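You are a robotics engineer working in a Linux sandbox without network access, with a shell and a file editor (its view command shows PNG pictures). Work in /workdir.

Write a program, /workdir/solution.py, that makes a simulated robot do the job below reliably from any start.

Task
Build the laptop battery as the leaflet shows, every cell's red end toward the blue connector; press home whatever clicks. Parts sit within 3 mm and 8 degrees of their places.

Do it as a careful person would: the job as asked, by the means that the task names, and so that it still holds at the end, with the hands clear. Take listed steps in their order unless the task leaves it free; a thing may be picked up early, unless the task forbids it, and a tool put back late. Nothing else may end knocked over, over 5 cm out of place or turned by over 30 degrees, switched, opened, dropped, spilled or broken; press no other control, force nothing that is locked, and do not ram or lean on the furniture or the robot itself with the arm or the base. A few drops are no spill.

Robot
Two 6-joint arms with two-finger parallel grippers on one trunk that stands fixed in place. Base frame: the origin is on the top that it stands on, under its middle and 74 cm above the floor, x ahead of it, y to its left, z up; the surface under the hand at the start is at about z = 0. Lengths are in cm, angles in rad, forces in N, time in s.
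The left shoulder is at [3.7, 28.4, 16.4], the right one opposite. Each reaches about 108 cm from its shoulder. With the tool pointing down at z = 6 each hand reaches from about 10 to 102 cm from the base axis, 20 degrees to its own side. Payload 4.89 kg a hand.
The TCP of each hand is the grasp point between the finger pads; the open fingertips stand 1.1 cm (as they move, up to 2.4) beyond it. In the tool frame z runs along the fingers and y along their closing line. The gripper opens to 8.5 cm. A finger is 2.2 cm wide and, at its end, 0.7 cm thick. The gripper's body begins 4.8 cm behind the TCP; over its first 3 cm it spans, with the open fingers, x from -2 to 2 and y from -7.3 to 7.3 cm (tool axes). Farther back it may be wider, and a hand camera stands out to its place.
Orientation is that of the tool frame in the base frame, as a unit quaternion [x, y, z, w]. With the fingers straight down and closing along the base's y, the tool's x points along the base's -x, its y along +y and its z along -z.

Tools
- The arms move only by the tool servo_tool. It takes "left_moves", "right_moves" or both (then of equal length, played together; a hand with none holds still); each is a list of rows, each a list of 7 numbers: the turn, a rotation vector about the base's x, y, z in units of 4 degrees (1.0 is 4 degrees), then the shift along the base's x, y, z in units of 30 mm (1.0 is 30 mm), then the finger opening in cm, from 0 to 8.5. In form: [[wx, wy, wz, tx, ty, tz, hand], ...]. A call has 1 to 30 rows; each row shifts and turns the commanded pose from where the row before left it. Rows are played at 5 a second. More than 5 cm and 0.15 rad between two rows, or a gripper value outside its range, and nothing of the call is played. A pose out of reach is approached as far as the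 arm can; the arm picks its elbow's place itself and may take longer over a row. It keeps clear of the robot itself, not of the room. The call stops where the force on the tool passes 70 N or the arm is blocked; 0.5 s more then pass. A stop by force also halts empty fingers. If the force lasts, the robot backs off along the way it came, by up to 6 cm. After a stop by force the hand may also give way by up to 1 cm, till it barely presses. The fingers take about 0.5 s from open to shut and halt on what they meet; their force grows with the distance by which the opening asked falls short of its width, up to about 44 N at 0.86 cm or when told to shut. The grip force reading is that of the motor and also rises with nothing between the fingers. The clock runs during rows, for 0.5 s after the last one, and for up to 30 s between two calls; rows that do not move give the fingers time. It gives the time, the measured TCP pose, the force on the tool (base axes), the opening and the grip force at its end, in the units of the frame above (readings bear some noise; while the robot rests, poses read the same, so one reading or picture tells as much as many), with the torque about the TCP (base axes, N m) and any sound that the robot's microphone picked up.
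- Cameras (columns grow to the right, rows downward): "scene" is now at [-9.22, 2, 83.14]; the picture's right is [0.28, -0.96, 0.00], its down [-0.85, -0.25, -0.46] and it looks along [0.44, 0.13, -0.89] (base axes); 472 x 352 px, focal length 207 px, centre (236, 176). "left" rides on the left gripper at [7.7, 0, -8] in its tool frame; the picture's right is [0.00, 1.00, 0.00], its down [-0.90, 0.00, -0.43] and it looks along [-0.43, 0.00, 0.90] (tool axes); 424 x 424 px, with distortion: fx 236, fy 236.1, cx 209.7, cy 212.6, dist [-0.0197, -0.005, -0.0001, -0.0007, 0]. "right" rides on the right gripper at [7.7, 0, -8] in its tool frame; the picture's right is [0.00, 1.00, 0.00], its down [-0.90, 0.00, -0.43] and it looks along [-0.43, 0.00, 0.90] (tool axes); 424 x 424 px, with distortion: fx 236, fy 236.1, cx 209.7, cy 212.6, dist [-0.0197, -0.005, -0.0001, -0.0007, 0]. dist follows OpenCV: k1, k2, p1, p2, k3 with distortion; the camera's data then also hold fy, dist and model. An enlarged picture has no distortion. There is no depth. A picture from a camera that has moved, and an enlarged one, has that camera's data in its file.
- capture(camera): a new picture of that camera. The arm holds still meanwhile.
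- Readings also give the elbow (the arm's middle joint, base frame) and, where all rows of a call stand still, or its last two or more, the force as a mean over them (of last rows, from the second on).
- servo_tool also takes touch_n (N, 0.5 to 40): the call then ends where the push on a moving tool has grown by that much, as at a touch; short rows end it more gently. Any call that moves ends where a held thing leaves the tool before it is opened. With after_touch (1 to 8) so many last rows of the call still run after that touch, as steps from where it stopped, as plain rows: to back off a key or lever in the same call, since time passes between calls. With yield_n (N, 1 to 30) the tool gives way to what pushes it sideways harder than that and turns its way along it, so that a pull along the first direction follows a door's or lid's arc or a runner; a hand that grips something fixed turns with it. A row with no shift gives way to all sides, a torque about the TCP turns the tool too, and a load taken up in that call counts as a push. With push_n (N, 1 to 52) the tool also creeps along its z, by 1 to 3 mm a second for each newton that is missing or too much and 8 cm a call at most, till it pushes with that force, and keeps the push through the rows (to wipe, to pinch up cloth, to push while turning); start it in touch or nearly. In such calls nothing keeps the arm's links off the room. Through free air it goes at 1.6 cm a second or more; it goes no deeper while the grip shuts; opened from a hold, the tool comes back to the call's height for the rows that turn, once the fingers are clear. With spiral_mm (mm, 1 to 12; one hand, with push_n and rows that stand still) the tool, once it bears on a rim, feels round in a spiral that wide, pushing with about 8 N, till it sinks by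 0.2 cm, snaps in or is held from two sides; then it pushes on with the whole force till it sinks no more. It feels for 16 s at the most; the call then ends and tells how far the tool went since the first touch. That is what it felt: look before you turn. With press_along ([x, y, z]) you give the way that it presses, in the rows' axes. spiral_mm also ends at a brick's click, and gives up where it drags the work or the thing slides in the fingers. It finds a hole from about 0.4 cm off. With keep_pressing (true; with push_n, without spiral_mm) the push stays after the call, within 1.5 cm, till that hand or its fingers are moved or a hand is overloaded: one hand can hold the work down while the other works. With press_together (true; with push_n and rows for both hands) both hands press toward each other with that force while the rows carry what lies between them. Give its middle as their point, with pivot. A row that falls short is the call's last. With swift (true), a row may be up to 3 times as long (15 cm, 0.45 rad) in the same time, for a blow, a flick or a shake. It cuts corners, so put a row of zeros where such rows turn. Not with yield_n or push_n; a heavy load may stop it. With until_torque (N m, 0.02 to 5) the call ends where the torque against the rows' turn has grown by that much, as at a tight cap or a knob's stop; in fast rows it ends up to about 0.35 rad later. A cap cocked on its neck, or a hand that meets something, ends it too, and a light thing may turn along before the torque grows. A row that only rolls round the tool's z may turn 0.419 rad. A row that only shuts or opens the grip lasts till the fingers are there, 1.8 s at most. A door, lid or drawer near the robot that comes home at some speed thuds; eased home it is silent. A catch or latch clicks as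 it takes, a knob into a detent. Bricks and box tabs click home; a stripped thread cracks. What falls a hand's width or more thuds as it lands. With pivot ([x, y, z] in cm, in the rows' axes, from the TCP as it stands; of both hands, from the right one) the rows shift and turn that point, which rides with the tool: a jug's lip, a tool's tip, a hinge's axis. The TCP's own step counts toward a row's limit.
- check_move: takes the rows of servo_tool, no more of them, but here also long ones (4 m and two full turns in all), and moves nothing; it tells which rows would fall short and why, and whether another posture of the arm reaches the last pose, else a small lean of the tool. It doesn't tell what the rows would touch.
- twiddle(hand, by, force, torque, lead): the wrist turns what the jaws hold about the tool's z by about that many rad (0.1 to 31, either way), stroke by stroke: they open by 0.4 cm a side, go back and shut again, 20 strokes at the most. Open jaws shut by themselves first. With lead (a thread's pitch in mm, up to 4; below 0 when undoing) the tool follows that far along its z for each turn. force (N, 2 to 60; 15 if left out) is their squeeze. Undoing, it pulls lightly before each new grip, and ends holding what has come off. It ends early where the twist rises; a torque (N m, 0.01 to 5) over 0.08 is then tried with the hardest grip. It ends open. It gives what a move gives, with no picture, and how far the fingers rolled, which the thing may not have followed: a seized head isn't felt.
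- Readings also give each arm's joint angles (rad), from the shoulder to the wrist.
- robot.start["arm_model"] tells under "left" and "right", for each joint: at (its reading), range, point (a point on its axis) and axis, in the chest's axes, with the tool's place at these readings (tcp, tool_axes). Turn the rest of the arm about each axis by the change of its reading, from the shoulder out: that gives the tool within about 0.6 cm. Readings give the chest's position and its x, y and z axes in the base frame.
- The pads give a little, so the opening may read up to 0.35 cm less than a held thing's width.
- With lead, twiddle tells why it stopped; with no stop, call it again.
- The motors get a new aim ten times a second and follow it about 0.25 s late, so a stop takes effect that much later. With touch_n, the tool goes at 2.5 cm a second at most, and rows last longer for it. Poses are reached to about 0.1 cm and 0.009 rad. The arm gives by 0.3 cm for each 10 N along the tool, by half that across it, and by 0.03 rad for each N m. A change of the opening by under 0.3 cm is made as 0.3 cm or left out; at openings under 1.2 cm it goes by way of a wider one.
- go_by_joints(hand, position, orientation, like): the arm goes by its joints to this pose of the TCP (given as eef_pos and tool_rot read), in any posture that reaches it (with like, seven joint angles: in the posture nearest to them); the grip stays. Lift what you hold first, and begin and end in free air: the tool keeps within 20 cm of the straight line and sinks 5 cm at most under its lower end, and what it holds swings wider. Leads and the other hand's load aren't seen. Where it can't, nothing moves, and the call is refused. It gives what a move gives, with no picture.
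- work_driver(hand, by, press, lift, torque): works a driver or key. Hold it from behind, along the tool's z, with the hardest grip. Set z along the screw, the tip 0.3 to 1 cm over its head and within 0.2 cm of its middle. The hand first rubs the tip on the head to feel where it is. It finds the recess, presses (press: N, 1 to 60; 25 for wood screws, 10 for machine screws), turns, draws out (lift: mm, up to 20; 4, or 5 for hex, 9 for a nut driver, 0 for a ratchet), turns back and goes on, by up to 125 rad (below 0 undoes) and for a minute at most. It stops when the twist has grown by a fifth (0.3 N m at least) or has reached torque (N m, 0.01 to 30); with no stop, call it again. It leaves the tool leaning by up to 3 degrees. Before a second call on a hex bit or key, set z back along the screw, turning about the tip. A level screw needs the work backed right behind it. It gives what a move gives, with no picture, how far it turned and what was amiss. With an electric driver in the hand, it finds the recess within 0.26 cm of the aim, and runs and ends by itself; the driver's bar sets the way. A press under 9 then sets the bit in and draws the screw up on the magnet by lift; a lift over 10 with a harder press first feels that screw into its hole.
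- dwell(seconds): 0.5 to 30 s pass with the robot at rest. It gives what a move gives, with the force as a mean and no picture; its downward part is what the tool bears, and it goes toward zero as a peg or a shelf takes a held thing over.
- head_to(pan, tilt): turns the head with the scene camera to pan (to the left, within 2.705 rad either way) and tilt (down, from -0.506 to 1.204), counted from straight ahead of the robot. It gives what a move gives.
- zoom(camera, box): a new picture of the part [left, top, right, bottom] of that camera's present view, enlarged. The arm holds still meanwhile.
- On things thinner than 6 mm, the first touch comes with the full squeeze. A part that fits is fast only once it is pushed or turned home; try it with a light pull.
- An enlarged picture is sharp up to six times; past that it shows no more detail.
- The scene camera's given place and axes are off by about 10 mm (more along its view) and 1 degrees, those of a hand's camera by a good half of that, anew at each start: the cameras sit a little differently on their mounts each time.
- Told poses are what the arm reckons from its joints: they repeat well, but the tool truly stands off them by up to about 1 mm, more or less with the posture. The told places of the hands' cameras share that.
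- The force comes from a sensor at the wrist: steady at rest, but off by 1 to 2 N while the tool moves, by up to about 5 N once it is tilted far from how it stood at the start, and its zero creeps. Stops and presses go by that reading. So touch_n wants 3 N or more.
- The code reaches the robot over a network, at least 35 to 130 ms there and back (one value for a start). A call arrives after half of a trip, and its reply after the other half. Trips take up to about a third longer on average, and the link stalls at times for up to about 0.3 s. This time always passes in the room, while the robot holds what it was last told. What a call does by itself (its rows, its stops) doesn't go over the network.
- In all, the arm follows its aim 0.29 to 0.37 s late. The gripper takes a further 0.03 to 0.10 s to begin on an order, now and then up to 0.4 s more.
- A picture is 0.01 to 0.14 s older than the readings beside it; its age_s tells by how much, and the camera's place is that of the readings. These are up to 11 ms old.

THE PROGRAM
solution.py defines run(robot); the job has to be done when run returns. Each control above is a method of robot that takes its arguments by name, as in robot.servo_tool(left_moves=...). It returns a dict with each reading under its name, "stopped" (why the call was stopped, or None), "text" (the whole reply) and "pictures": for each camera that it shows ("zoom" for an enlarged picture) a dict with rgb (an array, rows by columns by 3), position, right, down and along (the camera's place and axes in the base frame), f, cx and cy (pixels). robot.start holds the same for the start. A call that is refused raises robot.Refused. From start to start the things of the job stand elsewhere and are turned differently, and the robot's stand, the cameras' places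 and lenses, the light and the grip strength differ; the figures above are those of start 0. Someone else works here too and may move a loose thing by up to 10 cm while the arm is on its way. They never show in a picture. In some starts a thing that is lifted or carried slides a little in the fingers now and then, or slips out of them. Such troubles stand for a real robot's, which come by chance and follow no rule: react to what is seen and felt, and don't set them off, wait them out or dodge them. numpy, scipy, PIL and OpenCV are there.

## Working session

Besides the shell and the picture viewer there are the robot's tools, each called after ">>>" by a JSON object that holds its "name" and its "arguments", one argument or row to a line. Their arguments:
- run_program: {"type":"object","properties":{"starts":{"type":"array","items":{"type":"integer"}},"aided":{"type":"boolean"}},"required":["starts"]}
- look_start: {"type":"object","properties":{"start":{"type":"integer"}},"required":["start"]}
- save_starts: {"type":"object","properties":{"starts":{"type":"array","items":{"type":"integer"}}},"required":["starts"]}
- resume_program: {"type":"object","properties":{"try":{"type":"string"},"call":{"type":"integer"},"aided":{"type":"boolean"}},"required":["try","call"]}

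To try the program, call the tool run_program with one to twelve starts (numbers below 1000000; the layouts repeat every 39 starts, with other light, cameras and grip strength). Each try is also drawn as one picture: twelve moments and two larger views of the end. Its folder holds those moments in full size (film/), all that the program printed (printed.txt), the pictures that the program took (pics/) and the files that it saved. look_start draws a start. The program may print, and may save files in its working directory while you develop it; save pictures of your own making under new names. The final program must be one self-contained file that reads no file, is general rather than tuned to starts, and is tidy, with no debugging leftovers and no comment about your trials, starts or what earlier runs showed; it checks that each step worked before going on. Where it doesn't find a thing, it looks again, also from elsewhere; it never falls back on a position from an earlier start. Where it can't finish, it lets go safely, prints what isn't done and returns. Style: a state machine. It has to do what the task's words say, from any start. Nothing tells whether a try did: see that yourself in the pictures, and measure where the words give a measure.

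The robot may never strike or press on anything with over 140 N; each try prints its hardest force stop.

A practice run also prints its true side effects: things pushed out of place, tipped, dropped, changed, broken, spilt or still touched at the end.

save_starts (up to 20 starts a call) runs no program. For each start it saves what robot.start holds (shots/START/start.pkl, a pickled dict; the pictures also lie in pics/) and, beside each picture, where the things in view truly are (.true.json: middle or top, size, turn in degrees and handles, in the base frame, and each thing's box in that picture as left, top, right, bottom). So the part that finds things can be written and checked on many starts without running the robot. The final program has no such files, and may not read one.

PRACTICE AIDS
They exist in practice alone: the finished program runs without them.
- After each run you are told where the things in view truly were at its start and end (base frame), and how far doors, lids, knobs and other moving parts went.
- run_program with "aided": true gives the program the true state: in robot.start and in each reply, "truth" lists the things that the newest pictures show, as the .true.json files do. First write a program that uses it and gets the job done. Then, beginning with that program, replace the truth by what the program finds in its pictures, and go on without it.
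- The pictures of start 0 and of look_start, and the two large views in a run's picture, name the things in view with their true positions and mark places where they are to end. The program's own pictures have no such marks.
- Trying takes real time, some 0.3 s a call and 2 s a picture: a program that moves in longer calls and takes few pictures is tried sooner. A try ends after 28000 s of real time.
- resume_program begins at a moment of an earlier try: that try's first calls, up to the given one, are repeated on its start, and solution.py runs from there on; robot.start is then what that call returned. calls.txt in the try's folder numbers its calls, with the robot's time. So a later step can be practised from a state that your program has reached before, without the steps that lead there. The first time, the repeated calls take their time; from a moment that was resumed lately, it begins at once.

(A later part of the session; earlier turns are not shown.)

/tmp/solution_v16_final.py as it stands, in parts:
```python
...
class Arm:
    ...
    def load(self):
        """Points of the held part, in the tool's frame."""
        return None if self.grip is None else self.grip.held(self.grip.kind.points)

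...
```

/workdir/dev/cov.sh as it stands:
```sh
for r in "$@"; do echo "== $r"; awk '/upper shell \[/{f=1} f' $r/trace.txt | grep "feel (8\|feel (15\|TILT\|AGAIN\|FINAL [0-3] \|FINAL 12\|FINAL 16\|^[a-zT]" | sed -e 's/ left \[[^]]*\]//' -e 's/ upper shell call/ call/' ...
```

```bash
cd /workdir && bash dev/cov.sh runs/078_* | grep "==\|feel (8\|TILT\|FINAL" | cut -c1-130; cat dev/ends.py
```

```text
== runs/078_start429
   feel (8,) touch F [0.  0.2 0.2] w 5.62  in shell [ 0.02 -0.03  0.99] turn [-0.08  0.08 -0.13]
   feel (8,) touch F [ 0.6 -0.9  1.3] w 5.62  in shell [-0.03 -0.07  0.11] turn [ 0.16  0.16 -0.13]
   FINAL 0 contact plate [-0.02 -0.07  0.  ] -2.0 0
   FINAL 1 contact plate [0.02 0.03 0.  ] -1.0 0
   FINAL 2 contact plate [-0.04 -0.07  0.  ] 1.0 0
   FINAL 3 contact plate [ 0.1  -0.07  0.  ] 0.0 0
   FINAL 12 protection board [-0.01  0.01 -0.05] 0.0 0
== runs/078_start432
   feel (8,) touch F [ 0.6 -0.7  1.4] w 5.59  in shell [-0.05  0.01  0.16] turn [-0.08 -0.41  0.36]
   FINAL 0 contact plate [-0.12  0.05  0.  ] 0.0 0
   FINAL 1 contact plate [0.01 0.05 0.  ] 0.0 0
   FINAL 2 contact plate [0.05 0.05 0.  ] 0.0 0
   FINAL 3 contact plate [ 0.1  -0.05  0.  ] 0.0 0
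   FINAL 12 protection board [-0.01  0.03  0.05] 0.0 0
   FINAL 16 upper shell [-0.05  0.07 -0.05] 0.0 0
== runs/078_start435
   feel (8,) touch F [-0.4  0.5  2.2] w 5.59  in shell [-0.05 -0.01  1.12] turn [ 0.08 -0.4  -0.21]
   TILT B 0 -> 3 off 0.03 y -90.0 insert call 1020 tool [-0.01  0.01  4.7 ] F [ 0.  -0.4  1.3] 
   feel (8,) touch F [ 0.  -0.4  1.3] w 5.59  in shell [-0.05  0.07  1.13] turn [0.08 0.41 0.04]
   TILT B 3 -> 0 off -0.07 y -90.0 insert call 1021 tool [-0.   -0.1   4.72] F [-0.5 -0.2  0.1] 
   feel (8,) touch F [0.2 0.5 0.1] w 5.59  in shell [-0.08  0.06  0.15] turn [ 0.08 -0.08  0.04]
   FINAL 0 contact plate [-0.03 -0.05  0.  ] 0.0 0
   FINAL 1 contact plate [ 0.01 -0.05  0.  ] 1.0 0
   FINAL 2 contact plate [ 0.05 -0.05  0.  ] -1.0 0
   FINAL 3 contact plate [-0.   -0.05  0.  ] -2.0 0
   FINAL 12 protection board [-0.01 -0.06 -0.05] 0.0 0
   FINAL 16 upper shell [-0.05  0.07 -0.05] 0.0 0
== runs/078_start438
   feel (8,) touch F [-0.1 -0.1  1. ] w 5.59  in shell [-0.01  0.04  0.99] turn [ 0.08 -0.24 -0.08]
   TILT 0 0 -> 2 off -0.02 y -90.0 insert call 1032 tool [ 0.   -0.13  4.44] F [0.  0.  0.4] 
   TILT 0 2 -> 0 off -0.02 y -90.0 insert call 1033 tool [ 0.   -0.24  5.46] F [ 0.7  0.1 -0.1] 
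   feel (8,) touch F [ 0.7 -0.1  2.1] w 5.59  in shell [-0.05 -0.1   0.09] turn [ 0.08  0.24 -0.08]
   FINAL 0 contact plate [-0.12 -0.05  0.  ] 0.0 0
   FINAL 1 contact plate [-0.08 -0.05  0.  ] 0.0 0
   FINAL 2 contact plate [-0.05 -0.05  0.  ] 1.0 0
   FINAL 3 contact plate [ 0.1  -0.05  0.  ] 0.0 0
   FINAL 12 protection board [-0.01  0.04 -0.05] 0.0 0
   FINAL 16 upper shell [-0.05  0.07 -0.05] 0.0 0
== runs/078_start441
   TILT B 0 -> 5 off 0.16 y -90.0 insert call 972 tool [0.07 0.   4.5 ] F [0.1 0.3 2. ] 
   feel (8,) touch F [0.1 0.3 2. ] w 5.59  in shell [-0.05  0.08  0.99] turn [ 0.   -0.49  0.22]
   TILT B 5 -> 1 off 0.06 y -90.0 insert call 973 tool [ 0.07 -0.08  4.57] F [-0.2 -0.3  2. ] 
   TILT B 1 -> 3 off 0.06 y -90.0 insert call 980 tool [ 0.15 -0.07  4.56] F [0.1 0.8 2.1] 
   feel (8,) touch F [0.1 0.8 2.1] w 5.59  in shell [0.03 0.   1.05] turn [ 0.    0.   -0.43]
   TILT B 3 -> 0 off 0.06 y -90.0 insert call 981 tool [ 0.15 -0.15  4.58] F [0.  0.9 1.9] 
   feel (8,) touch F [-0.3  0.8  1.8] w 5.59  in shell [0.   0.07 0.1 ] turn [0.   0.   0.06]
   FINAL 0 contact plate [ 0.08 -0.05  0.  ] -1.0 0
   FINAL 1 contact plate [ 0.01 -0.05  0.  ] -1.0 0
   FINAL 2 contact plate [0.05 0.05 0.  ] 0.0 0
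   FINAL 3 contact plate [-0.    0.05  0.  ] -1.0 0
   FINAL 12 protection board [ 0.08 -0.06 -0.05] 0.0 0
   FINAL 16 upper shell [-0.05  0.07 -0.05] 0.0 0
== runs/078_start444
   TILT B 0 -> 4 off 0.04 y -90.0 insert call 950 tool [0.09 0.06 4.61] F [1.  0.6 1.8] 
   feel (8,) touch F [1.  0.6 1.8] w 5.6  in shell [0.   0.14 1.09] turn [-0.   -0.16  0.15]
   TILT B 4 -> 1 off 0.04 y -90.0 insert call 951 tool [ 0.09 -0.05  4.61] F [0.7 0.5 0.8] 
   feel (8,) touch F [0.6 0.9 0.8] w 5.6  in shell [ 0.01 -0.02  1.1 ] turn [ 0.   0.  -0.5]
   TILT 0 0 -> 5 off -0.10 y -91.0 insert call 958 tool [0.05 0.02 4.13] F [0.4 0.9 1.7] 
   feel (8,) touch F [0.4 0.9 1.7] w 5.6  in shell [-0.06  0.09  0.61] turn [0.89 0.24 0.15]
   TILT 0 5 -> 7 off -0.10 y -91.0 insert call 959 tool [0.02 0.   4.19] F [0.4 0.9 1.4] 
   TILT 0 7 -> 1 off 0.00 y -91.0 insert call 960 tool [ 0.08 -0.13  5.48] F [ 0.7  0.8 -0.6] 
   feel (8,) touch F [0.8 1.4 2.2] w 5.6  in shell [-0.02  0.04  0.18] turn [-0.49 -0.16  0.15]
   FINAL 0 contact plate [-0.03 -0.05  0.  ] -1.0 0
   FINAL 1 contact plate [ 0.02 -0.05  0.  ] 0.0 0
   FINAL 2 contact plate [-0.04 -0.05  0.  ] -1.0 0
   FINAL 3 contact plate [ 0.1  -0.05  0.  ] 0.0 0
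   FINAL 12 protection board [-0.01  0.03 -0.05] 0.0 0
   FINAL 16 upper shell [-0.05  0.07 -0.05] 0.0 0
== runs/078_start447
   feel (8,) touch F [-0.6  0.4  0.4] w 5.59  in shell [-0.04  0.12  0.11] turn [-0.32 -0.   -0.01]
   FINAL 0 contact plate [-0.02  0.05  0.  ] -1.0 0
   FINAL 1 contact plate [-0.08  0.05  0.  ] 0.0 0
   FINAL 2 contact plate [-0.04  0.05  0.  ] 0.0 0
   FINAL 3 contact plate [-0.1   0.05  0.  ] -1.0 0
   FINAL 12 protection board [-0.01  0.03 -0.05] 0.0 0
   FINAL 16 upper shell [-0.05  0.07 -0.05] 0.0 0
== runs/078_start450
   TILT 3 0 -> 2 off 0.11 y -90.0 insert call 986 tool [ 0.07 -0.03  3.7 ] F [-0.7  1.5  0.4] 
   feel (8,) touch F [-0.7  1.5  0.4] w 5.6  in shell [-0.04  0.03  0.11] turn [ 0.24  0.24 -0.02]
   TILT 3 2 -> 0 off 0.11 y -90.0 insert call 988 tool [ 0.07 -0.03  3.7 ] F [-0.4  1.4 -0.5] 
   FINAL 0 contact plate [0.09 0.04 0.  ] -1.0 0
   FINAL 1 contact plate [0.03 0.04 0.  ] 0.0 0
   FINAL 2 contact plate [-0.03  0.04  0.  ] 0.0 0
   FINAL 3 contact plate [0.11 0.04 0.  ] 0.0 0
   FINAL 12 protection board [-0.    0.03  0.05] 0.0 0
== runs/078_start453
   feel (8,) touch F [0.2 0.6 0.5] w 5.59  in shell [-0.05  0.    0.99] turn [-0.16 -0.16  0.13]
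   TILT B 0 -> 4 off 0.04 y -90.0 insert call 1013 tool [ 0.01 -0.02  4.6 ] F [0.3 0.4 2.5] 
   feel (8,) touch F [0.3 0.4 2.5] w 5.59  in shell [-0.01  0.06  1.08] turn [-0.24 -0.41  0.13]
   TILT B 4 -> 1 off -0.06 y -90.0 insert call 1014 tool [ 0.12 -0.16  4.63] F [0.5 0.3 1.6] 
   TILT 0 0 -> 4 off -0.08 y -90.0 insert call 1022 tool [ 0.04 -0.    4.06] F [ 0.2 -0.2  2.1] 
   feel (8,) touch F [ 0.2 -0.2  2.1] w 5.59  in shell [-0.01  0.07  0.54] turn [ 0.81 -0.16 -0.11]
   TILT 0 4 -> 0 off -0.08 y -90.0 insert call 1024 tool [ 0.03 -0.04  5.48] F [ 0.7  0.5 -0.1] 
   feel (8,) touch F [0.8 0.3 2.5] w 5.59  in shell [-0.1   0.1   0.65] turn [ 0.41 -0.08 -0.19]
   feel (8,) touch F [0.7 0.6 2.8] w 5.59  in shell [0.07 0.06 0.2 ] turn [-0.81 -0.    0.37]
   FINAL 0 contact plate [-0.12 -0.05  0.  ] 0.0 0
   FINAL 1 contact plate [-0.08 -0.05  0.  ] -1.0 0
   FINAL 2 contact plate [-0.04 -0.05  0.  ] -1.0 0
   FINAL 3 contact plate [-0.1  -0.05  0.  ] -1.0 0
   FINAL 12 protection board [-0.01 -0.06 -0.05] 0.0 0
   FINAL 16 upper shell [-0.05  0.07 -0.05] 0.0 0
== runs/078_start456
   TILT B 0 -> 2 off 0.01 y -90.0 insert call 951 tool [ 0.03 -0.04  4.59] F [0.9 0.7 1.6] 
   feel (8,) touch F [0.9 0.7 1.6] w 5.6  in shell [-0.06  0.04  1.08] turn [ 0.32 -0.32  0.  ]
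   TILT B 2 -> 0 off 0.01 y -90.0 insert call 952 tool [ 0.02 -0.13  4.63] F [0.8 0.6 1. ] 
   feel (8,) touch F [0.8 1.  2.4] w 5.6  in shell [-0.01  0.    1.07] turn [-0.16 -0.   -0.08]
   TILT B 0 -> 2 off 0.01 y -90.0 insert call 957 tool [ 0.07 -0.07  4.59] F [0.7 0.6 1. ] 
   TILT B 2 -> 0 off 0.01 y -90.0 insert call 958 tool [ 0.07 -0.08  5.48] F [0.3 0.6 0.3] 
   feel (8,) touch F [0.6 0.3 1.8] w 5.6  in shell [-0.02  0.09  0.12] turn [-0.16  0.16  0.  ]
   FINAL 0 contact plate [-0.12 -0.05  0.  ] 0.0 0
   FINAL 1 contact plate [ 0.01 -0.05  0.  ] -2.0 0
   FINAL 2 contact plate [ 0.05 -0.05  0.  ] -1.0 0
   FINAL 3 contact plate [-0.   -0.05  0.  ] 1.0 0
   FINAL 12 protection board [-0.01 -0.06 -0.05] 0.0 0
   FINAL 16 upper shell [-0.05  0.07 -0.05] 0.0 0
== runs/078_start459
   feel (8,) touch F [ 1.1 -0.3  0.9] w 5.59  in shell [-0.02  0.06  0.09] turn [-0.16  0.   -0.16]
   FINAL 0 contact plate [-0.02 -0.05  0.  ] 0.0 0
   FINAL 1 contact plate [0.01 0.05 0.  ] 1.0 0
   FINAL 2 contact plate [-0.05  0.05  0.  ] 0.0 0
   FINAL 3 contact plate [-0.01  0.05  0.  ] 0.0 0
   FINAL 12 protection board [-0.01  0.04 -0.05] 0.0 0
   FINAL 16 upper shell [-0.05  0.07 -0.05] 0.0 0
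== runs/078_start462
   feel (8,) touch F [ 0.5 -0.4  3.1] w 5.6  in shell [-0.03  0.06  0.14] turn [0.49 0.   0.04]
   FINAL 0 contact plate [-0.12  0.05  0.  ] 0.0 0
   FINAL 1 contact plate [0.01 0.05 0.  ] 0.0 0
   FINAL 2 contact plate [0.05 0.05 0.  ] 0.0 0
   FINAL 3 contact plate [0.1  0.05 0.  ] -1.0 0
   FINAL 12 protection board [-0.01  0.04  0.05] 0.0 0
   FINAL 16 upper shell [-0.05  0.07 -0.05] 0.0 0
import sys,pickle,glob,re,numpy as np
np.set_printoptions(precision=2,suppress=True,linewidth=220)
SL=np.array((-11.175, -4.315, 2.545, 9.405))
for r in sorted(sum((glob.glob('/workdir/runs/%s*/log.pkl'%a) for a in sys.argv[1:]),[])):
    D=pickle.load(open(r,'rb')); sh=None; hist={0:[],3:[]}
    for l in D['log']:
        T=l['truth'] or []
        s=[t for t in T if t['name']=='lower battery shell']
        if not s: continue
        s=s[0]; c=np.array(s['centre']); 
        for t in T:
            if t['name']=='contact plate':
                d=np.array(t['centre'])-c; u,v=-d[1],d[0]
                k=int(np.argmin(abs(SL-u)))
                if k in hist and abs(v)<1 and abs(u-SL[k])<0.6 and abs(t['centre'][2]-2.1)<0.15:
                    e='%+.2f/%d'%(u-SL[k],t['tilt'])
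                    if not hist[k] or hist[k][-1]!=e: hist[k].append(e)
    L=open(r.replace('log.pkl','trace.txt')).read()
    print(r.split('/')[-2],'P0',' '.join(hist[0][:1]+['..']+hist[0][-4:]),re.findall(r'FINAL 0 contact plate (.*)',L),'| P3',' '.join(hist[3][:1]+['..']+hist[3][-4:]),re.findall(r'FINAL 3 contact plate (.*)',L))
```

```bash
cd /workdir && sed -n 360,432p runs/078_start453/trace.txt | cut -c1-220; grep -h "FINAL 1[345]" runs/0[5-7]*/trace.txt | awk '{print $(NF-1)}' | sort -n | uniq -c
```

```text
   #564 ion board v[156] sup 0.69 [37.2   6.35  2.21] y90.3 t0.8 d[0.   0.07 0.  ] w[ 0.8 -0.   0.2] T[37.2, 6.4, 2.1] y-90 t0
[inspect_circuit] t=1020 call=825 
   overhang v157 -0.08 T[37.2, 6.4, 2.1] y-90 t0
[examine] t=1022 call=828 cell clamp [-5.78 -0.25]
   recognise ell clamp v[158, 159] #578 sup 0.97 [ 36.5  -12.52   2.03] y-82.0 t0.0 R2[-0. -0.  1.] T[36.5, -12.5, 2.0] y-82 t0
   take_in v158 {}
   plan right fit cost 0.0 open 2.70 roll -17 z[-0. -0. -1.] 1.0s
[pick] t=1026 call=836 
   #579 ell clamp v[160] sup 0.93 [ 36.53 -12.53   2.02] y-82.0 t0.0 d[ 0.03 -0.01 -0.01] w[-0.  0.  0.] T[36.5, -12.5, 2.0] y-82 t0
   take w 1.60 (1.60) F [ 0.3 -0.1  1.1]
[insert] t=1039 call=845 
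   !! stopped in row 17 (right hand): the held thing left the tool; the commanded pose is now the measured one t=1043.3 [34.61 11.2   7.41]
insert: the part slipped out of the fingers
[recover] t=1043 call=847 
   feel (20,) free left [-0.04 -0.01  0.06] F [0.4 0.9 0.1] w 0.61 
[examine] t=1048 call=850 cell clamp [-5.78 -0.25]
   shell v161 [34.87  5.47  1.06] y-90.07 d[-0.01 -0.03] 
   recognise ell clamp v[163, 164] #589 sup 0.98 [34.62 11.18  3.39] y90.2 t1.5 R2[0.   0.03 1.  ] T[34.6, 11.2, 3.4] y-90 t0
   take_in v163 {}
[press] t=1055 call=862 
   feel (5,) touch left [-0.04  0.03  0.82] F [0.1 0.9 1.6] w 0.0 
   !! heard: snap t=1063.5 [34.58 11.28  5.79]
   push snaps 1 F [0.2 0.5 0.6] dz -0.08
   feel (5,) touch left [-0.03 -0.03  0.71] F [1.1 0.1 0.8] w 0.0 
   heights [0.01] snapped True
[check] t=1070 call=873 
[examine] t=1070 call=873 cell clamp [ 1.08 -0.25]
   shell v165 [34.89  5.48  1.06] y-90.00 d[-0.01  0.02] 
   recognise ell clamp v[167, 168] #604 sup 0.97 [ 36.5  -17.73   2.02] y80.1 t0.0 R2[-0.  0.  1.] T[36.5, -17.7, 2.0] y-100 t0
   take_in v167 {}
   plan right fit cost 0.0 open 2.70 roll -28 z[-0. -0. -1.] 1.5s
[pick] t=1078 call=886 
   #605 ell clamp v[169] sup 0.92 [ 36.52 -17.72   2.02] y80.0 t0.0 d[ 0.02  0.01 -0.  ] w[ 0.  0. -0.] T[36.5, -17.7, 2.0] y-100 t0
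   take w 1.60 (1.60) F [0.5 0.1 1.4]
[insert] t=1090 call=894 
   #607 ell clamp v[170] sup 0.60 [34.59  4.31  5.14] y90.2 t0.4 d[ 0.04 -0.01  0.03] w[-0.  -0.5 -0. ] T[34.6, 4.3, 4.9] y-90 t0
   #608 ell clamp v[170] sup 0.81 [34.64  4.31  4.96] y90.2 t2.1 d[-0.01 -0.01  0.21] w[-0.  2. -0.] T[34.6, 4.3, 4.9] y-90 t0
   HOLD ell clamp truth-expected (tool axes) [ 0.03 -0.03  0.26] tilt 0; taken [-0.01 -0.01  0.2 ]
   feel (5,) free left [ 0.08 -0.01  0.05] F [-0.4  0.5  1.1] w 1.6  in shell [-0.01  0.08  0.85] turn [0.57 0.16 0.26]
   feel (8,) touch left [0.03 0.01 0.61] F [0.2 0.5 2.7] w 1.6  in shell [-0.03  0.03  0.19] turn [0.57 0.16 0.26]
[press] t=1105 call=905 
   feel (5,) touch left [-0.02 -0.05  0.81] F [ 0.  -0.2  2. ] w 0.0 
      pushing F [-0.6 -1.  29.1] pose [34.61  4.37  5.89] aim [34.47  4.19  4.72]
      pushing F [-1.4 -1.5 33.7] pose [34.61  4.38  5.88] aim [34.46  4.17  4.47]
   !! heard: snap t=1115.7 [34.56  4.33  5.79]
      pushing F [-2.  -2.7 39.2] pose [34.56  4.33  5.79] aim [34.43  4.14  4.22]
   push snaps 1 F [ 0.2 -0.1  1.2] dz -0.05
   feel (5,) touch left [-0.02  0.03  0.68] F [-0.2  0.5  1.4] w 0.0 
   heights [-0.02] snapped True
[check] t=1123 call=919 
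[examine] t=1123 call=919 cell clamp [ 7.95 -0.25]
   shell v171 [34.89  5.53  1.06] y-90.00 d[-0.05 -0.  ] 
   recognise ell clamp v[173, 174] #623 sup 0.93 [ 36.51 -22.92   2.02] y-86.0 t0.0 R2[-0.  0.  1.] T[36.5, -22.9, 2.0] y-86 t0
   take_in v173 {}
   plan right fit cost 0.0 open 2.70 roll -6 z[ 0.  0. -1.] 1.5s
[pick] t=1132 call=932 
   #624 ell clamp v[175] sup 0.95 [ 36.55 -22.9    2.02] y-86.0 t0.0 d[ 0.04  0.02 -0.  ] w[-0.  0. -0.] T[36.5, -22.9, 2.0] y-86 t0
   take w 1.60 (1.60) F [0.4 0.  1.2]
[insert] t=1143 call=939 
   #626 ell clamp v[176] sup 0.81 [34.63 -2.5   5.12] y-90.0 t0.7 d[0.01 0.   0.02] w[0. 1. 0.] T[34.6, -2.5, 5.1] y-90 t1
   #627 ell clamp v[176] sup 0.83 [34.64 -2.5   5.09] y-90.0 t1.2 d[-0.    0.    0.05] w[0.  1.5 0. ] T[34.6, -2.5, 5.1] y-90 t1
   HOLD ell clamp truth-expected (tool axes) [ 0.05 -0.03  0.04] tilt 1; taken [ 0.01 -0.03 -0.  ]
   feel (5,) free left [-0.02  0.04 -0.07] F [0.  0.1 1. ] w 1.6  in shell [-0.03 -0.    0.73] turn [-0.23 -0.34  0.  ]
   feel (8,) touch left [0.07 0.02 0.53] F [0.3 0.2 2.2] w 1.6  in shell [-0.01  0.09  0.11] turn [-0.23 -0.34  0.  ]
[press] t=1157 call=949 
   feel (5,) touch left [-0.03 -0.04  0.83] F [0.  0.5 1.8] w 0.0 
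      pushing F [-1.4 -2.3 30.5] pose [34.6  -2.42  5.88] aim [34.46 -2.58  4.73]
   !! heard: snap t=1166.9 [34.55 -2.47  5.78]
      pushing F [-3.1 -2.3 34.6] pose [34.55 -2.47  5.78] aim [34.43 -2.63  4.48]
   push snaps 1 F [0.3 0.  1.1] dz -0.07
   feel (5,) touch left [-0.03  0.08  0.72] F [ 0.8 -0.1  1.4] w 0.0 
   heights [0.02] snapped True
[check] t=1174 call=962 
      1 -7.0
      1 -4.0
      3 -1.0
    343 0.0
      7 1.0
      2 2.0
      1 3.0
      1 9.0
```

```bash
cd /workdir && sed -n 480,650p src/g_task.py; sed -n 545,562p src/e_parts.py
```

```text
        bench = self.bench
        near = bearing(-bench.shell.R[:, 1])
        for arm in self.arms:
            if arm.calibrated:
                continue
            self.make_way(arm, bench.shell.p)
            target, sightings, solids = bench.shell(CROSSES.mean(axis=0) - X), [], self.solids(arm)
            for swing, zenith, distance, off, aside in self.CALIBRATION_VIEWS:
                goal = viewpoint(target + aside * bench.shell.R[:, 0], distance, zenith, near + swing, off)
                stops = arm.clearance(goal, OPEN, solids) > 0.8 and arm.route(goal, solids)
                if stops:
                    arm.move(*stops, opening=OPEN)
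                    view = arm.snap(target, 22)
                    sightings.append((view, find_crosses(view, bench.top + FLOOR, bench.shell)[1]))
            if sum(len(crosses) >= 4 for _, crosses in sightings) < 4:
                raise Trouble("too few views of the plus signs")
            shell, error = solve_mount(arm, sightings, bench.shell)
            if error > 0.06:
                arm.mount = Pose((0, 0, 0))
                raise Trouble("the views of the plus signs disagree")
            if self.other(arm).calibrated:
                arm.offset = bench.shell.p - shell.p
                arm.snap()
            else:
                bench.board = bench.shell = shell
            arm.calibrated = True
        return "take_stock"

    def take_stock(self):
        """Finds the leaflet and the room's walls, which the arms must not touch, and the loose parts."""
        bench, arm = self.bench, self.right
        self.make_way(arm, bench.shell.p)
        for height, stations in ((27, (-8, 7)), (32, (0, 14)), (32, (-14, 0))):
            views = []
            for u in stations:
                self.go(arm, Pose(bench.board((u, 1, height)), turn(UP, bearing(bench.board.R[:, 1])) @ turn(Y, -8) @ DOWN))
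                views.append(arm.snap())
                bench.take_in(arm.snap(bench.board((23, -3, 1)), 19))
            leaflet = find_leaflet(*views, leaflet_pose(bench.board((2, 17, -1)), bearing(bench.board.R[:, 0])))
            if leaflet is not None:
                bench.leaflet, bench.leaflet_width = leaflet, LEAFLET_SIZE[0] + 1
                break
        self.to_post(arm)
        bench.note_walls(self.left.snap(), self.right.snap())
        for arm, u in product((self.right, self.left), (10, 37)):
            bench.take_in(arm.snap(bench.board((-arm.side * u, 3, 0)), 44))
        return "sound"

    def sound(self):
        """Touches the board beside the shell with each hand, to learn how high its fingertips really stand."""
        bench = self.bench
        for arm in self.arms:
            self.make_way(arm, bench.shell.p)
            for u, v in ((9, -LANE), (-9, -LANE), (0, -LANE), (0, LANE)):
                tips = handy(arm, shut_tips(bench.board((u, v, 0)), bench.board.R[:, 0]))
                if arm.clearance(tips, 0, self.things(arm)) > 0.5:
                    self.go(arm, tips.raised(3), 0)
                    height = self.height_under(arm, tips)
                    arm.move(tips.raised(3), step=1.0)
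                    if height < 0.45:
                        arm.trim(-height * UP)
                    if abs(height) < 0.45:
                        break
        return "choose"

    def search(self):
        """Looks round where a part was lost, then all over the bench from several places, till none of its kind is missing."""
        bench, kind = self.bench, self.place.kind
        for view in self.searching_views():
            bench.take_in(view)
            if bench.wanted(kind) <= 0:
                return "choose"
        self.place.searched = True
        if bench.rejected or bench.known(kind):
            bench.rejected = []
            return "choose"
        print("A %s is nowhere to be found." % kind.name)
        return "leave"

    def searching_views(self):
        bench, (lost, self.lost) = self.bench, (self.lost, None)
        if lost is not None:
            arm = self.left if lost[1] - bench.board.p[1] > 13 else self.right
            self.make_way(arm, lost)
            for zenith, azimuth in ((8, 180), (30, 240), (30, 120)):
                if self.look(arm, lost, 30, zenith, azimuth):
                    yield arm.snap(lost, 28)
        for (x, height), u in product(((31, 30), (22, 24), (42, 36)), (0, 18, -18, 36, -36)):
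            arm, below = self.left if u < 0 else self.right, vec(x, bench.board.p[1] - u, 0)
            self.make_way(arm, below)
            stops = arm.route(Pose(below + height * UP, turn(Y, 8) @ DOWN), self.solids(arm))
            if stops:
                arm.move(*stops, opening=OPEN)
                for ahead, aside in product((-10, 12), (-10, 10)):
                    yield arm.snap(below + (ahead, aside, 0), 28)

    # getting hold of a part

    def choose(self):
        """Takes the leaflet's next open place and a part for it."""
        bench = self.bench
        place = self.place = next((place for place in bench.places if not place.filled), None)
        if place is None:
            return "leave"
        if place.upright:
            return "inspect_plate" if place.upright[0].kind is PLATE else "inspect_circuit"
        if place.tries == 0:
            place.snaps_before = self.left.snaps + self.right.snaps
        place.tries += 1
        if place.tries > self.TRIES:
            print("The %s could not be put in." % place)
            return "leave"
        parts = bench.known(place.kind)
        if bench.wanted(place.kind) > 0 and not (place.searched and parts):
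            return "search"
        self.part = min(parts, key=lambda part: (part.failures, not bench.over_shell(part.pose.p, 3), part.pose.cm_from(bench.shell)))
        return "examine"

    def examine(self):
        """Measures the part from close by, and chooses the hand and the grip."""
        bench, part, kind = self.bench, self.part, self.part.kind
        on_left, seen = part.pose.p[1] - bench.board.p[1] > (-14 if kind is CELL else 14), False
        for self.arm in self.arms if on_left else self.arms[::-1]:
            if np.linalg.norm((part.pose.p - self.arm.base)[:2]) > SPAN:
                continue
            if not (kind is COVER and bench.over_shell(part.pose.p, 4)):
                self.sight_shell(self.arm)
            self.make_way(self.arm, part.pose.p)
            views = self.look_closely()
            if not views:
                continue
            pose, support = kind.recognise(part, views, bench)
            if support < (0.36 if bench.over_shell(pose.p) else 0.45):
                return "miss"
            seen, self.lost = True, None
            bench.update(part, self.right_way_up(pose, views))
            bench.note_neighbours(part, views)
            if isinstance(kind, Slab) and kind is not self.place.kind:
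                return "choose"
            place, seat = bench.place_of(part)
            if part.inverted:
                part.pose = (seat or part.pose) @ spin(X, 180)
            elif place and not part.pressed and kind is self.place.kind:
                place.snaps_before = self.place.snaps_before
                self.place, part.pose = place, seat
                return "press"
            fitting = kind is self.place.kind and bench.sighted
            self.grip = self.plan_grip(kind.grips(part.pose, self.place) if fitting else kind.moving_grips(part.pose), part, part.failures)
            if self.grip:
                return "clear_way" if part.failures % 6 == 4 else "pick"
        return "clear_way" if seen or part.proven else "miss"

    def miss(self):
        """Strikes off a part that doesn't show where it was expected; a false sighting does not count as a try."""
        bench, part = self.bench, self.part
        print("The %s is not where it was expected." % part.kind.name)
        bench.strike_off(part)
        self.lost = part.pose.p if self.lost is None else self.lost
        self.place.tries -= bench.wanted(part.kind) <= 0
        return "choose"

    def clear_way(self):
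        """No grip has room, or none works: takes another part first, or moves a neighbour away, or pushes this one into the open."""
        part = self.part
        part.failures += 1
        if part.kind is self.place.kind is PLATE and part.pose.cm_from(self.bench.seats(self.place)[0]) < 1.6:
            return "shove"
        if part.failures == 1 or part.kind is not self.place.kind:
            return "choose"
        neighbours = [other for other in self.bench.neighbours(part) if not (isinstance(other.kind, Slab) and other.proven)]
        if neighbours and part.failures % 2 == 0:
        lightness = view.sample(view.tint("green") * view.value, pixels).mean(axis=1)
        return across[15:-15][np.argmax(np.convolve(lightness, np.ones(31), "valid"))]

    def moving_grips(self, pose):
        yield from super().moving_grips(pose)
        down = square_to(-pose.R[2], X)
        yield from self.holds(pose, "move", 12, np.cross(X, down), down, self.extent(down) - 0.12, (0,), (0, 2, -2, 4, -4))


class Clamp(Box):
    name, size, tint = "cell clamp", vec(1.6, 3.4, 0.4), "bright"
    closing, depth, release, entry, gentle, snaps, field = X, 0.45, 0.6, 0.7, 8, True, 6.0

    def aligned(self, pose, seat):
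        """Its round peg does not turn it square."""
        return super().aligned(pose, seat) and abs(bearing(pose.R[:, 0] @ seat.R)) < 4

    def outlines(self, view, pose):
```

```bash
cd /workdir && python3 - <<'E'
import pickle,numpy as np
D=pickle.load(open('runs/078_start453/log.pkl','rb'))
print(D.keys(), D['log'][0].keys())
for i,l in enumerate(D['log']):
    if 896<=i<=921:
        T=[(t['centre'],t.get('yaw',t.get('turn')),t.get('tilt')) for t in (l['truth'] or []) if t['name']=='cell clamp' and abs(t['centre'][1]-4.4)<2]
        print(i,{k:(v if not isinstance(v,(list,np.ndarray)) else np.round(v,2).tolist()) for k,v in l.items() if k in('name','t','call')},T)
E
sed -n 898,921p runs/078_start453/calls.txt | cut -c1-200; grep -l "FINAL 1[345] cell clamp .*\] \(-7\|-4\|3\|2\)\.0" runs/0[5-7]*/trace.txt
```

```text
dict_keys(['log', 'fits']) dict_keys(['tag', 'arm', 'pic', 'tool', 'width', 'truth', 'target', 'bias', 'offset', 'mount', 'white'])
898 1095.4 s servo_tool
899 1096.7 s servo_tool
900 1097.5 s servo_tool
901 1100.3 s servo_tool
902 1101.1 s servo_tool
903 1102.4 s servo_tool
904 1103.9 s servo_tool
905 1105.3 s servo_tool
906 1105.4 s check_move
907 1106.4 s servo_tool
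908 1109.7 s servo_tool
909 1110.5 s servo_tool
910 1111.4 s servo_tool
911 1112.2 s servo_tool
912 1113.1 s servo_tool
913 1113.9 s servo_tool
914 1114.8 s servo_tool
915 1115.7 s servo_tool
916 1117.9 s servo_tool
917 1119.2 s servo_tool
918 1121.8 s servo_tool
919 1123.3 s servo_tool
920 1123.4 s check_move
921 1124.8 s servo_tool
runs/050_start180/trace.txt
runs/059_start258/trace.txt
runs/059_start259/trace.txt
runs/063_start285/trace.txt
runs/070_start69/trace.txt
```

```bash
cd /workdir && cat src/b_arm.py | sed -n 95,338p
```

```text
    def correct(self, change):
        self.bias, self.pose, self.aim = self.bias + change, self.pose.shifted(change), self.aim.shifted(change)

    # kinematics

    def wrist(self, p, z):
        """The wrist's middle, the way that the arm points, and the way from the forearm's end to the wrist."""
        middle = p - WRIST_TO_TCP * z
        out = (middle - self.base)[:2]
        pan = np.arctan2(out[1], out[0]) + self.side * np.arcsin(min(1, WRIST_OFFSET / np.linalg.norm(out)))
        ahead = vec(np.cos(pan), np.sin(pan), 0)
        return middle, ahead, unit(np.cross(z, np.cross(UP, ahead)))

    def roll(self, pose):
        z, x = pose.R[:, 2], -pose.R[:, 0]
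        link = self.wrist(pose.p, z)[2]
        return np.degrees(np.arctan2(np.cross(x, link) @ z, link @ x))

    def posed(self, p, z, roll):
        return Pose(p, axes(-turn(-z, roll) @ self.wrist(p, z)[2], z))

    def forearm_end(self, pose):
        """How far out from the shoulder, and how far up, the forearm ends."""
        middle, ahead, link = self.wrist(pose.p, pose.R[:, 2])
        joint = middle - WRIST_LINK * link - self.base
        return joint @ ahead, joint[2]

    def elbow_room(self, pose):
        """How much farther the wrist is from the shoulder than where the arm folds onto itself."""
        return np.hypot(*self.forearm_end(pose)) - FOLDED

    def links(self, pose):
        """Middles of balls of 5 cm radius that fill the wrist and the forearm; None if the pose is beyond reach."""
        z = pose.R[:, 2]
        middle, ahead, link = self.wrist(pose.p, z)
        joint, (out, up) = middle - WRIST_LINK * link, self.forearm_end(pose)
        span = np.hypot(out, up)
        if not 10 < span < UPPER_ARM + FOREARM - 0.7 or np.linalg.norm((middle - self.base)[:2]) < 20:
            return None
        lift = np.arctan2(up, out) + np.arccos((span ** 2 + UPPER_ARM ** 2 - FOREARM ** 2) / (2 * span * UPPER_ARM))
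        elbow = self.base + UPPER_ARM * (np.cos(lift) * ahead + np.sin(lift) * UP)
        spine = [pose.p - 16 * z, middle, middle - 4 * z, middle + 3 * link, joint - 4 * link, joint,
                 self.base + out * ahead + up * UP, elbow]
        return np.vstack([np.linspace(a, b, 4) for a, b in zip(spine, spine[1:])])

    def clearance(self, pose, opening, solids, load=None):
        """The least distance from the hand, its load and the arm to the solids; negative if the pose won't do."""
        balls = self.links(pose)
        if balls is None:
            return -9.0
        hand = hand_points(round(opening, 1))
        points = pose(hand if load is None else np.vstack([hand, load]))
        least = min(9.0, self.elbow_room(pose), (ROLL_RANGE - abs(self.roll(pose))) / 2)
        for solid in solids:
            least = min(least, solid.distance(balls).min() - 5)
            if solid.distance(pose.p)[0] < 20:
                least = min(least, solid.distance(points).min())
        return least

    def sweep(self, a, b, step=4.0, swing=7.5):
        """Poses from a to b, with the wrist rolling the way that its range allows."""
        roll_a, roll_b = self.roll(a), self.roll(b)
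        count = int(np.ceil(max(a.cm_from(b) / step, a.degrees_from(b) / swing, 1e-6)))
        plain = a.degrees_from(b) < 20 and abs(roll_b - roll_a) < 180
        rotation = rotvec(b.R @ a.R.T)
        while True:
            poses = []
            for t in np.arange(1, count + 1) / count:
                p = a.p + (b.p - a.p) * t
                if plain:
                    poses.append(Pose(p, Rotation.from_rotvec(rotation * t).as_matrix() @ a.R))
                else:
                    z = unit(a.R[:, 2] * (1 - t) + b.R[:, 2] * t)
                    poses.append(self.posed(p, z, roll_a + (roll_b - roll_a) * t))
            widest = max(p.degrees_from(q) for p, q in zip([a] + poses, poses))
            if widest <= swing + 0.3:
                return poses
            count = int(np.ceil(count * widest / swing))

    def trail(self, start, stops, **pace):
        return [p for a, b in zip([start] + stops, stops) for p in self.sweep(a, b, **pace)]

    def rows(self, poses, opening):
        return [[float(v) for v in (*np.degrees(rotvec(b.R @ a.R.T)) / 4, *(b.p - a.p) / 3, opening)]
                for a, b in zip([self.aim] + poses, poses)]

    # planning

    def reaches(self, stops):
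        """Asks the robot whether it can pass through these poses."""
        for step in (2.5, 4, 6, 9, 14, 22, 40):
            poses = self.trail(self.aim, stops, step=step, swing=3 * step)
            if len(poses) <= 30:
                break
        try:
            reply = self.robot.check_move(**{self.name + "_moves": self.rows(poses[:30], self.opening)})
        except self.robot.Refused:
            return False
        return "every row is in reach" in reply["text"]

    def route(self, goal, solids, opening=OPEN, then=(), ways=()):
        """Stops on a free way to goal, from where the arm can also go on through the poses of then; or None.

        The given ways are tried before the arm's own.
        """
        start, load = self.aim, self.load
        opening = opening if self.grip is None else self.grip.width
        margin = min(1.0, *(self.clearance(end, opening, solids, load) for end in (start, goal))) - 0.05
        if self.links(goal) is None:
            return None
        refusals = 0
        for stops in chain(ways, self.ways(goal, lambda pose: self.clearance(pose, opening, solids, load))):
            stops = [b for a, b in zip([start] + stops, stops) if a.cm_from(b) > 0.01 or a.degrees_from(b) > 0.1] or [goal]
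            poses = self.trail(start, stops, step=2.0, swing=10)
            room = (self.clearance(p, opening, solids, load) - self.berth(p, start, goal, margin) for p in poses)
            jammed = any(p.cm_from(jam) < 2 and p.degrees_from(jam) < 12 for p, jam in product(poses, self.jams))
            if not jammed and all(r >= 0 for r in room):
                if self.reaches(stops + list(then)):
                    return stops
                refusals += 1
                if refusals > 1 + len(ways):
                    break
        return None

    def ways(self, goal, room):
        """Lists of stops that may lead to goal, the plainest first; room tells how free a pose is."""
        start = self.aim
        height = max(TRAVEL_HEIGHT, min(start.p[2], goal.p[2]))

        def lifted(*poses):
            return [pose.raised(max(0, height - pose.p[2])) for pose in poses]

        def abreast(*poses):
            return [pose.shifted(vec(np.clip(pose.p[0], 30, 36) - pose.p[0], 0, 3)) for pose in poses]

        risen, over = lifted(start, goal)
        middle = self.posed(vec(31, (start.p[1] + goal.p[1]) / 2, max(height, 18)), -UP, (self.roll(start) + self.roll(goal)) / 2)
        yield from ([goal], [risen, over, goal], [risen, middle, over, goal], [risen, *abreast(risen, over), over, goal],
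                    [risen, middle, goal], [middle, goal])
        for wide in (5, 9):
            leave, enter = (max((pose.shifted(vec(0, aside, 1)) for aside in (0, wide, -wide)), key=room) for pose in (start, goal))
            risen, over = lifted(leave, enter)
            yield [leave, risen, *abreast(risen, over), over, enter, goal]

    @staticmethod
    def berth(pose, start, goal, at_ends):
        """The room to leave round the arm: more in mid-way, where it is fast and cuts corners."""
        away = min(np.linalg.norm((pose.p - end.p)[:2]) for end in (start, goal))
        return min(1.4, at_ends + 0.2 * away)

    # moving

    def play(self, poses, **options):
        """Runs through the poses, one to a row; True if a touch ended it."""
        for first in range(0, len(poses), 30):
            batch = poses[first:first + 30]
            reply = self.robot.servo_tool(**{self.name + "_moves": self.rows(batch, self.opening)}, **options)
            self.read(reply)
            self.station = None
            stopped = reply["stopped"]
            self.aim = self.pose if stopped else batch[-1]
            if not stopped:
                continue
            if "as much as was asked" in stopped:
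                return True
            if "left the tool" in stopped:
                raise Trouble("the part slipped out of the fingers")
            if "blocked" in stopped:
                self.jams.append(self.pose)
            raise Trouble("the %s arm was stopped: %s" % (self.name, stopped))
        return False

    def move(self, *stops, opening=None, step=4.0):
        """Goes through free air to the last stop and makes sure that it got there."""
        if opening is not None and self.grip is None:
            self.opening = opening
        goal = stops[-1]
        self.play(self.trail(self.aim, list(stops), step=step) + [goal])
        for attempt in range(5):
            if self.is_at(goal, 0.14, 0.7) or not self.is_at(goal, 4, 20) or np.linalg.norm(self.force) > 12:
                break
            if attempt % 2:
                self.aim = self.pose
            self.play(self.sweep(self.aim, goal, step=1.0) + [goal])
        if not self.is_at(goal, 0.3, 1.5):
            raise Trouble("the %s arm fell short" % self.name)

    def is_at(self, goal, cm, degrees):
        return self.pose.cm_from(goal) < cm and self.pose.degrees_from(goal) < degrees

    def settle(self):
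        """Trims the last of the sideways error off the pose, for a close fit."""
        goal = self.aim
        for _ in range(4):
            error = (goal.p - self.pose.p) * (1, 1, 0)
            if np.linalg.norm(error) < 0.045:
                return
            self.play([goal.shifted(0.7 * error)])
            self.aim = goal

    def feel(self, goal, force=4.0, step=0.12, fast_for=0.0):
        """Creeps straight to goal, the first stretch briskly; True if it met something on the way."""
        way = goal.p - self.aim.p
        fast_for = min(fast_for, np.linalg.norm(way) - 0.05)
        poses, start = [], self.aim
        if fast_for > 0:
            start = Pose(self.aim.p + unit(way) * fast_for, goal.R)
            poses = self.sweep(self.aim, start, step=0.45)
        return self.play(poses + self.sweep(start, goal, step=step) + [goal], touch_n=force)

    def push(self, most, lowest):
        """Presses down ever harder till a catch snaps, the force is reached or the TCP is as low as told, and eases off again.

        It gives way to the sides, so as not to drag the work along.
        """
        snaps, aims = self.snaps, [self.aim]
        for _ in range(12):
            if self.snaps > snaps or self.force[2] > most - 2 or self.pose.p[2] < lowest:
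                break
            self.play([self.aim.shifted(0.02 * self.force * (1, 1, 0)).raised(-min(0.25, 0.03 * (most - self.force[2])))])
            aims.append(self.aim)
        self.play(aims[::-1])

    def set_fingers(self, opening):
        self.opening = min(OPEN, opening)
        self.play([self.aim] * 2)

    def has(self, grip):
        """Whether the fingers stand as far apart as they should in that grip."""
        return max(0.06, grip.narrowest - 0.38) < self.width < grip.width + 0.35

    def snap(self, target=None, field=None):
        """A picture, enlarged round target so that it spans field cm there."""
        box = [0.0, 0.0, 424.0, 424.0]
        if target is not None:
            x, y, depth = (self.pose @ self.camera @ self.mount).local(target)
            f = self.lens["f"]
            half = np.clip(f * field / 2 / depth, 35.5, 211)
            middle = np.clip(vec(self.lens["cx"] + f * x / depth, self.lens["cy"] + f * y / depth), half, 424 - half)
            box = [float(v) for v in (*(middle - half), *(middle + half))]
        picture = self.robot.zoom(camera=self.name, box=box)["pictures"]["zoom"]
        self.align(picture)
        return View(picture, self)
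```

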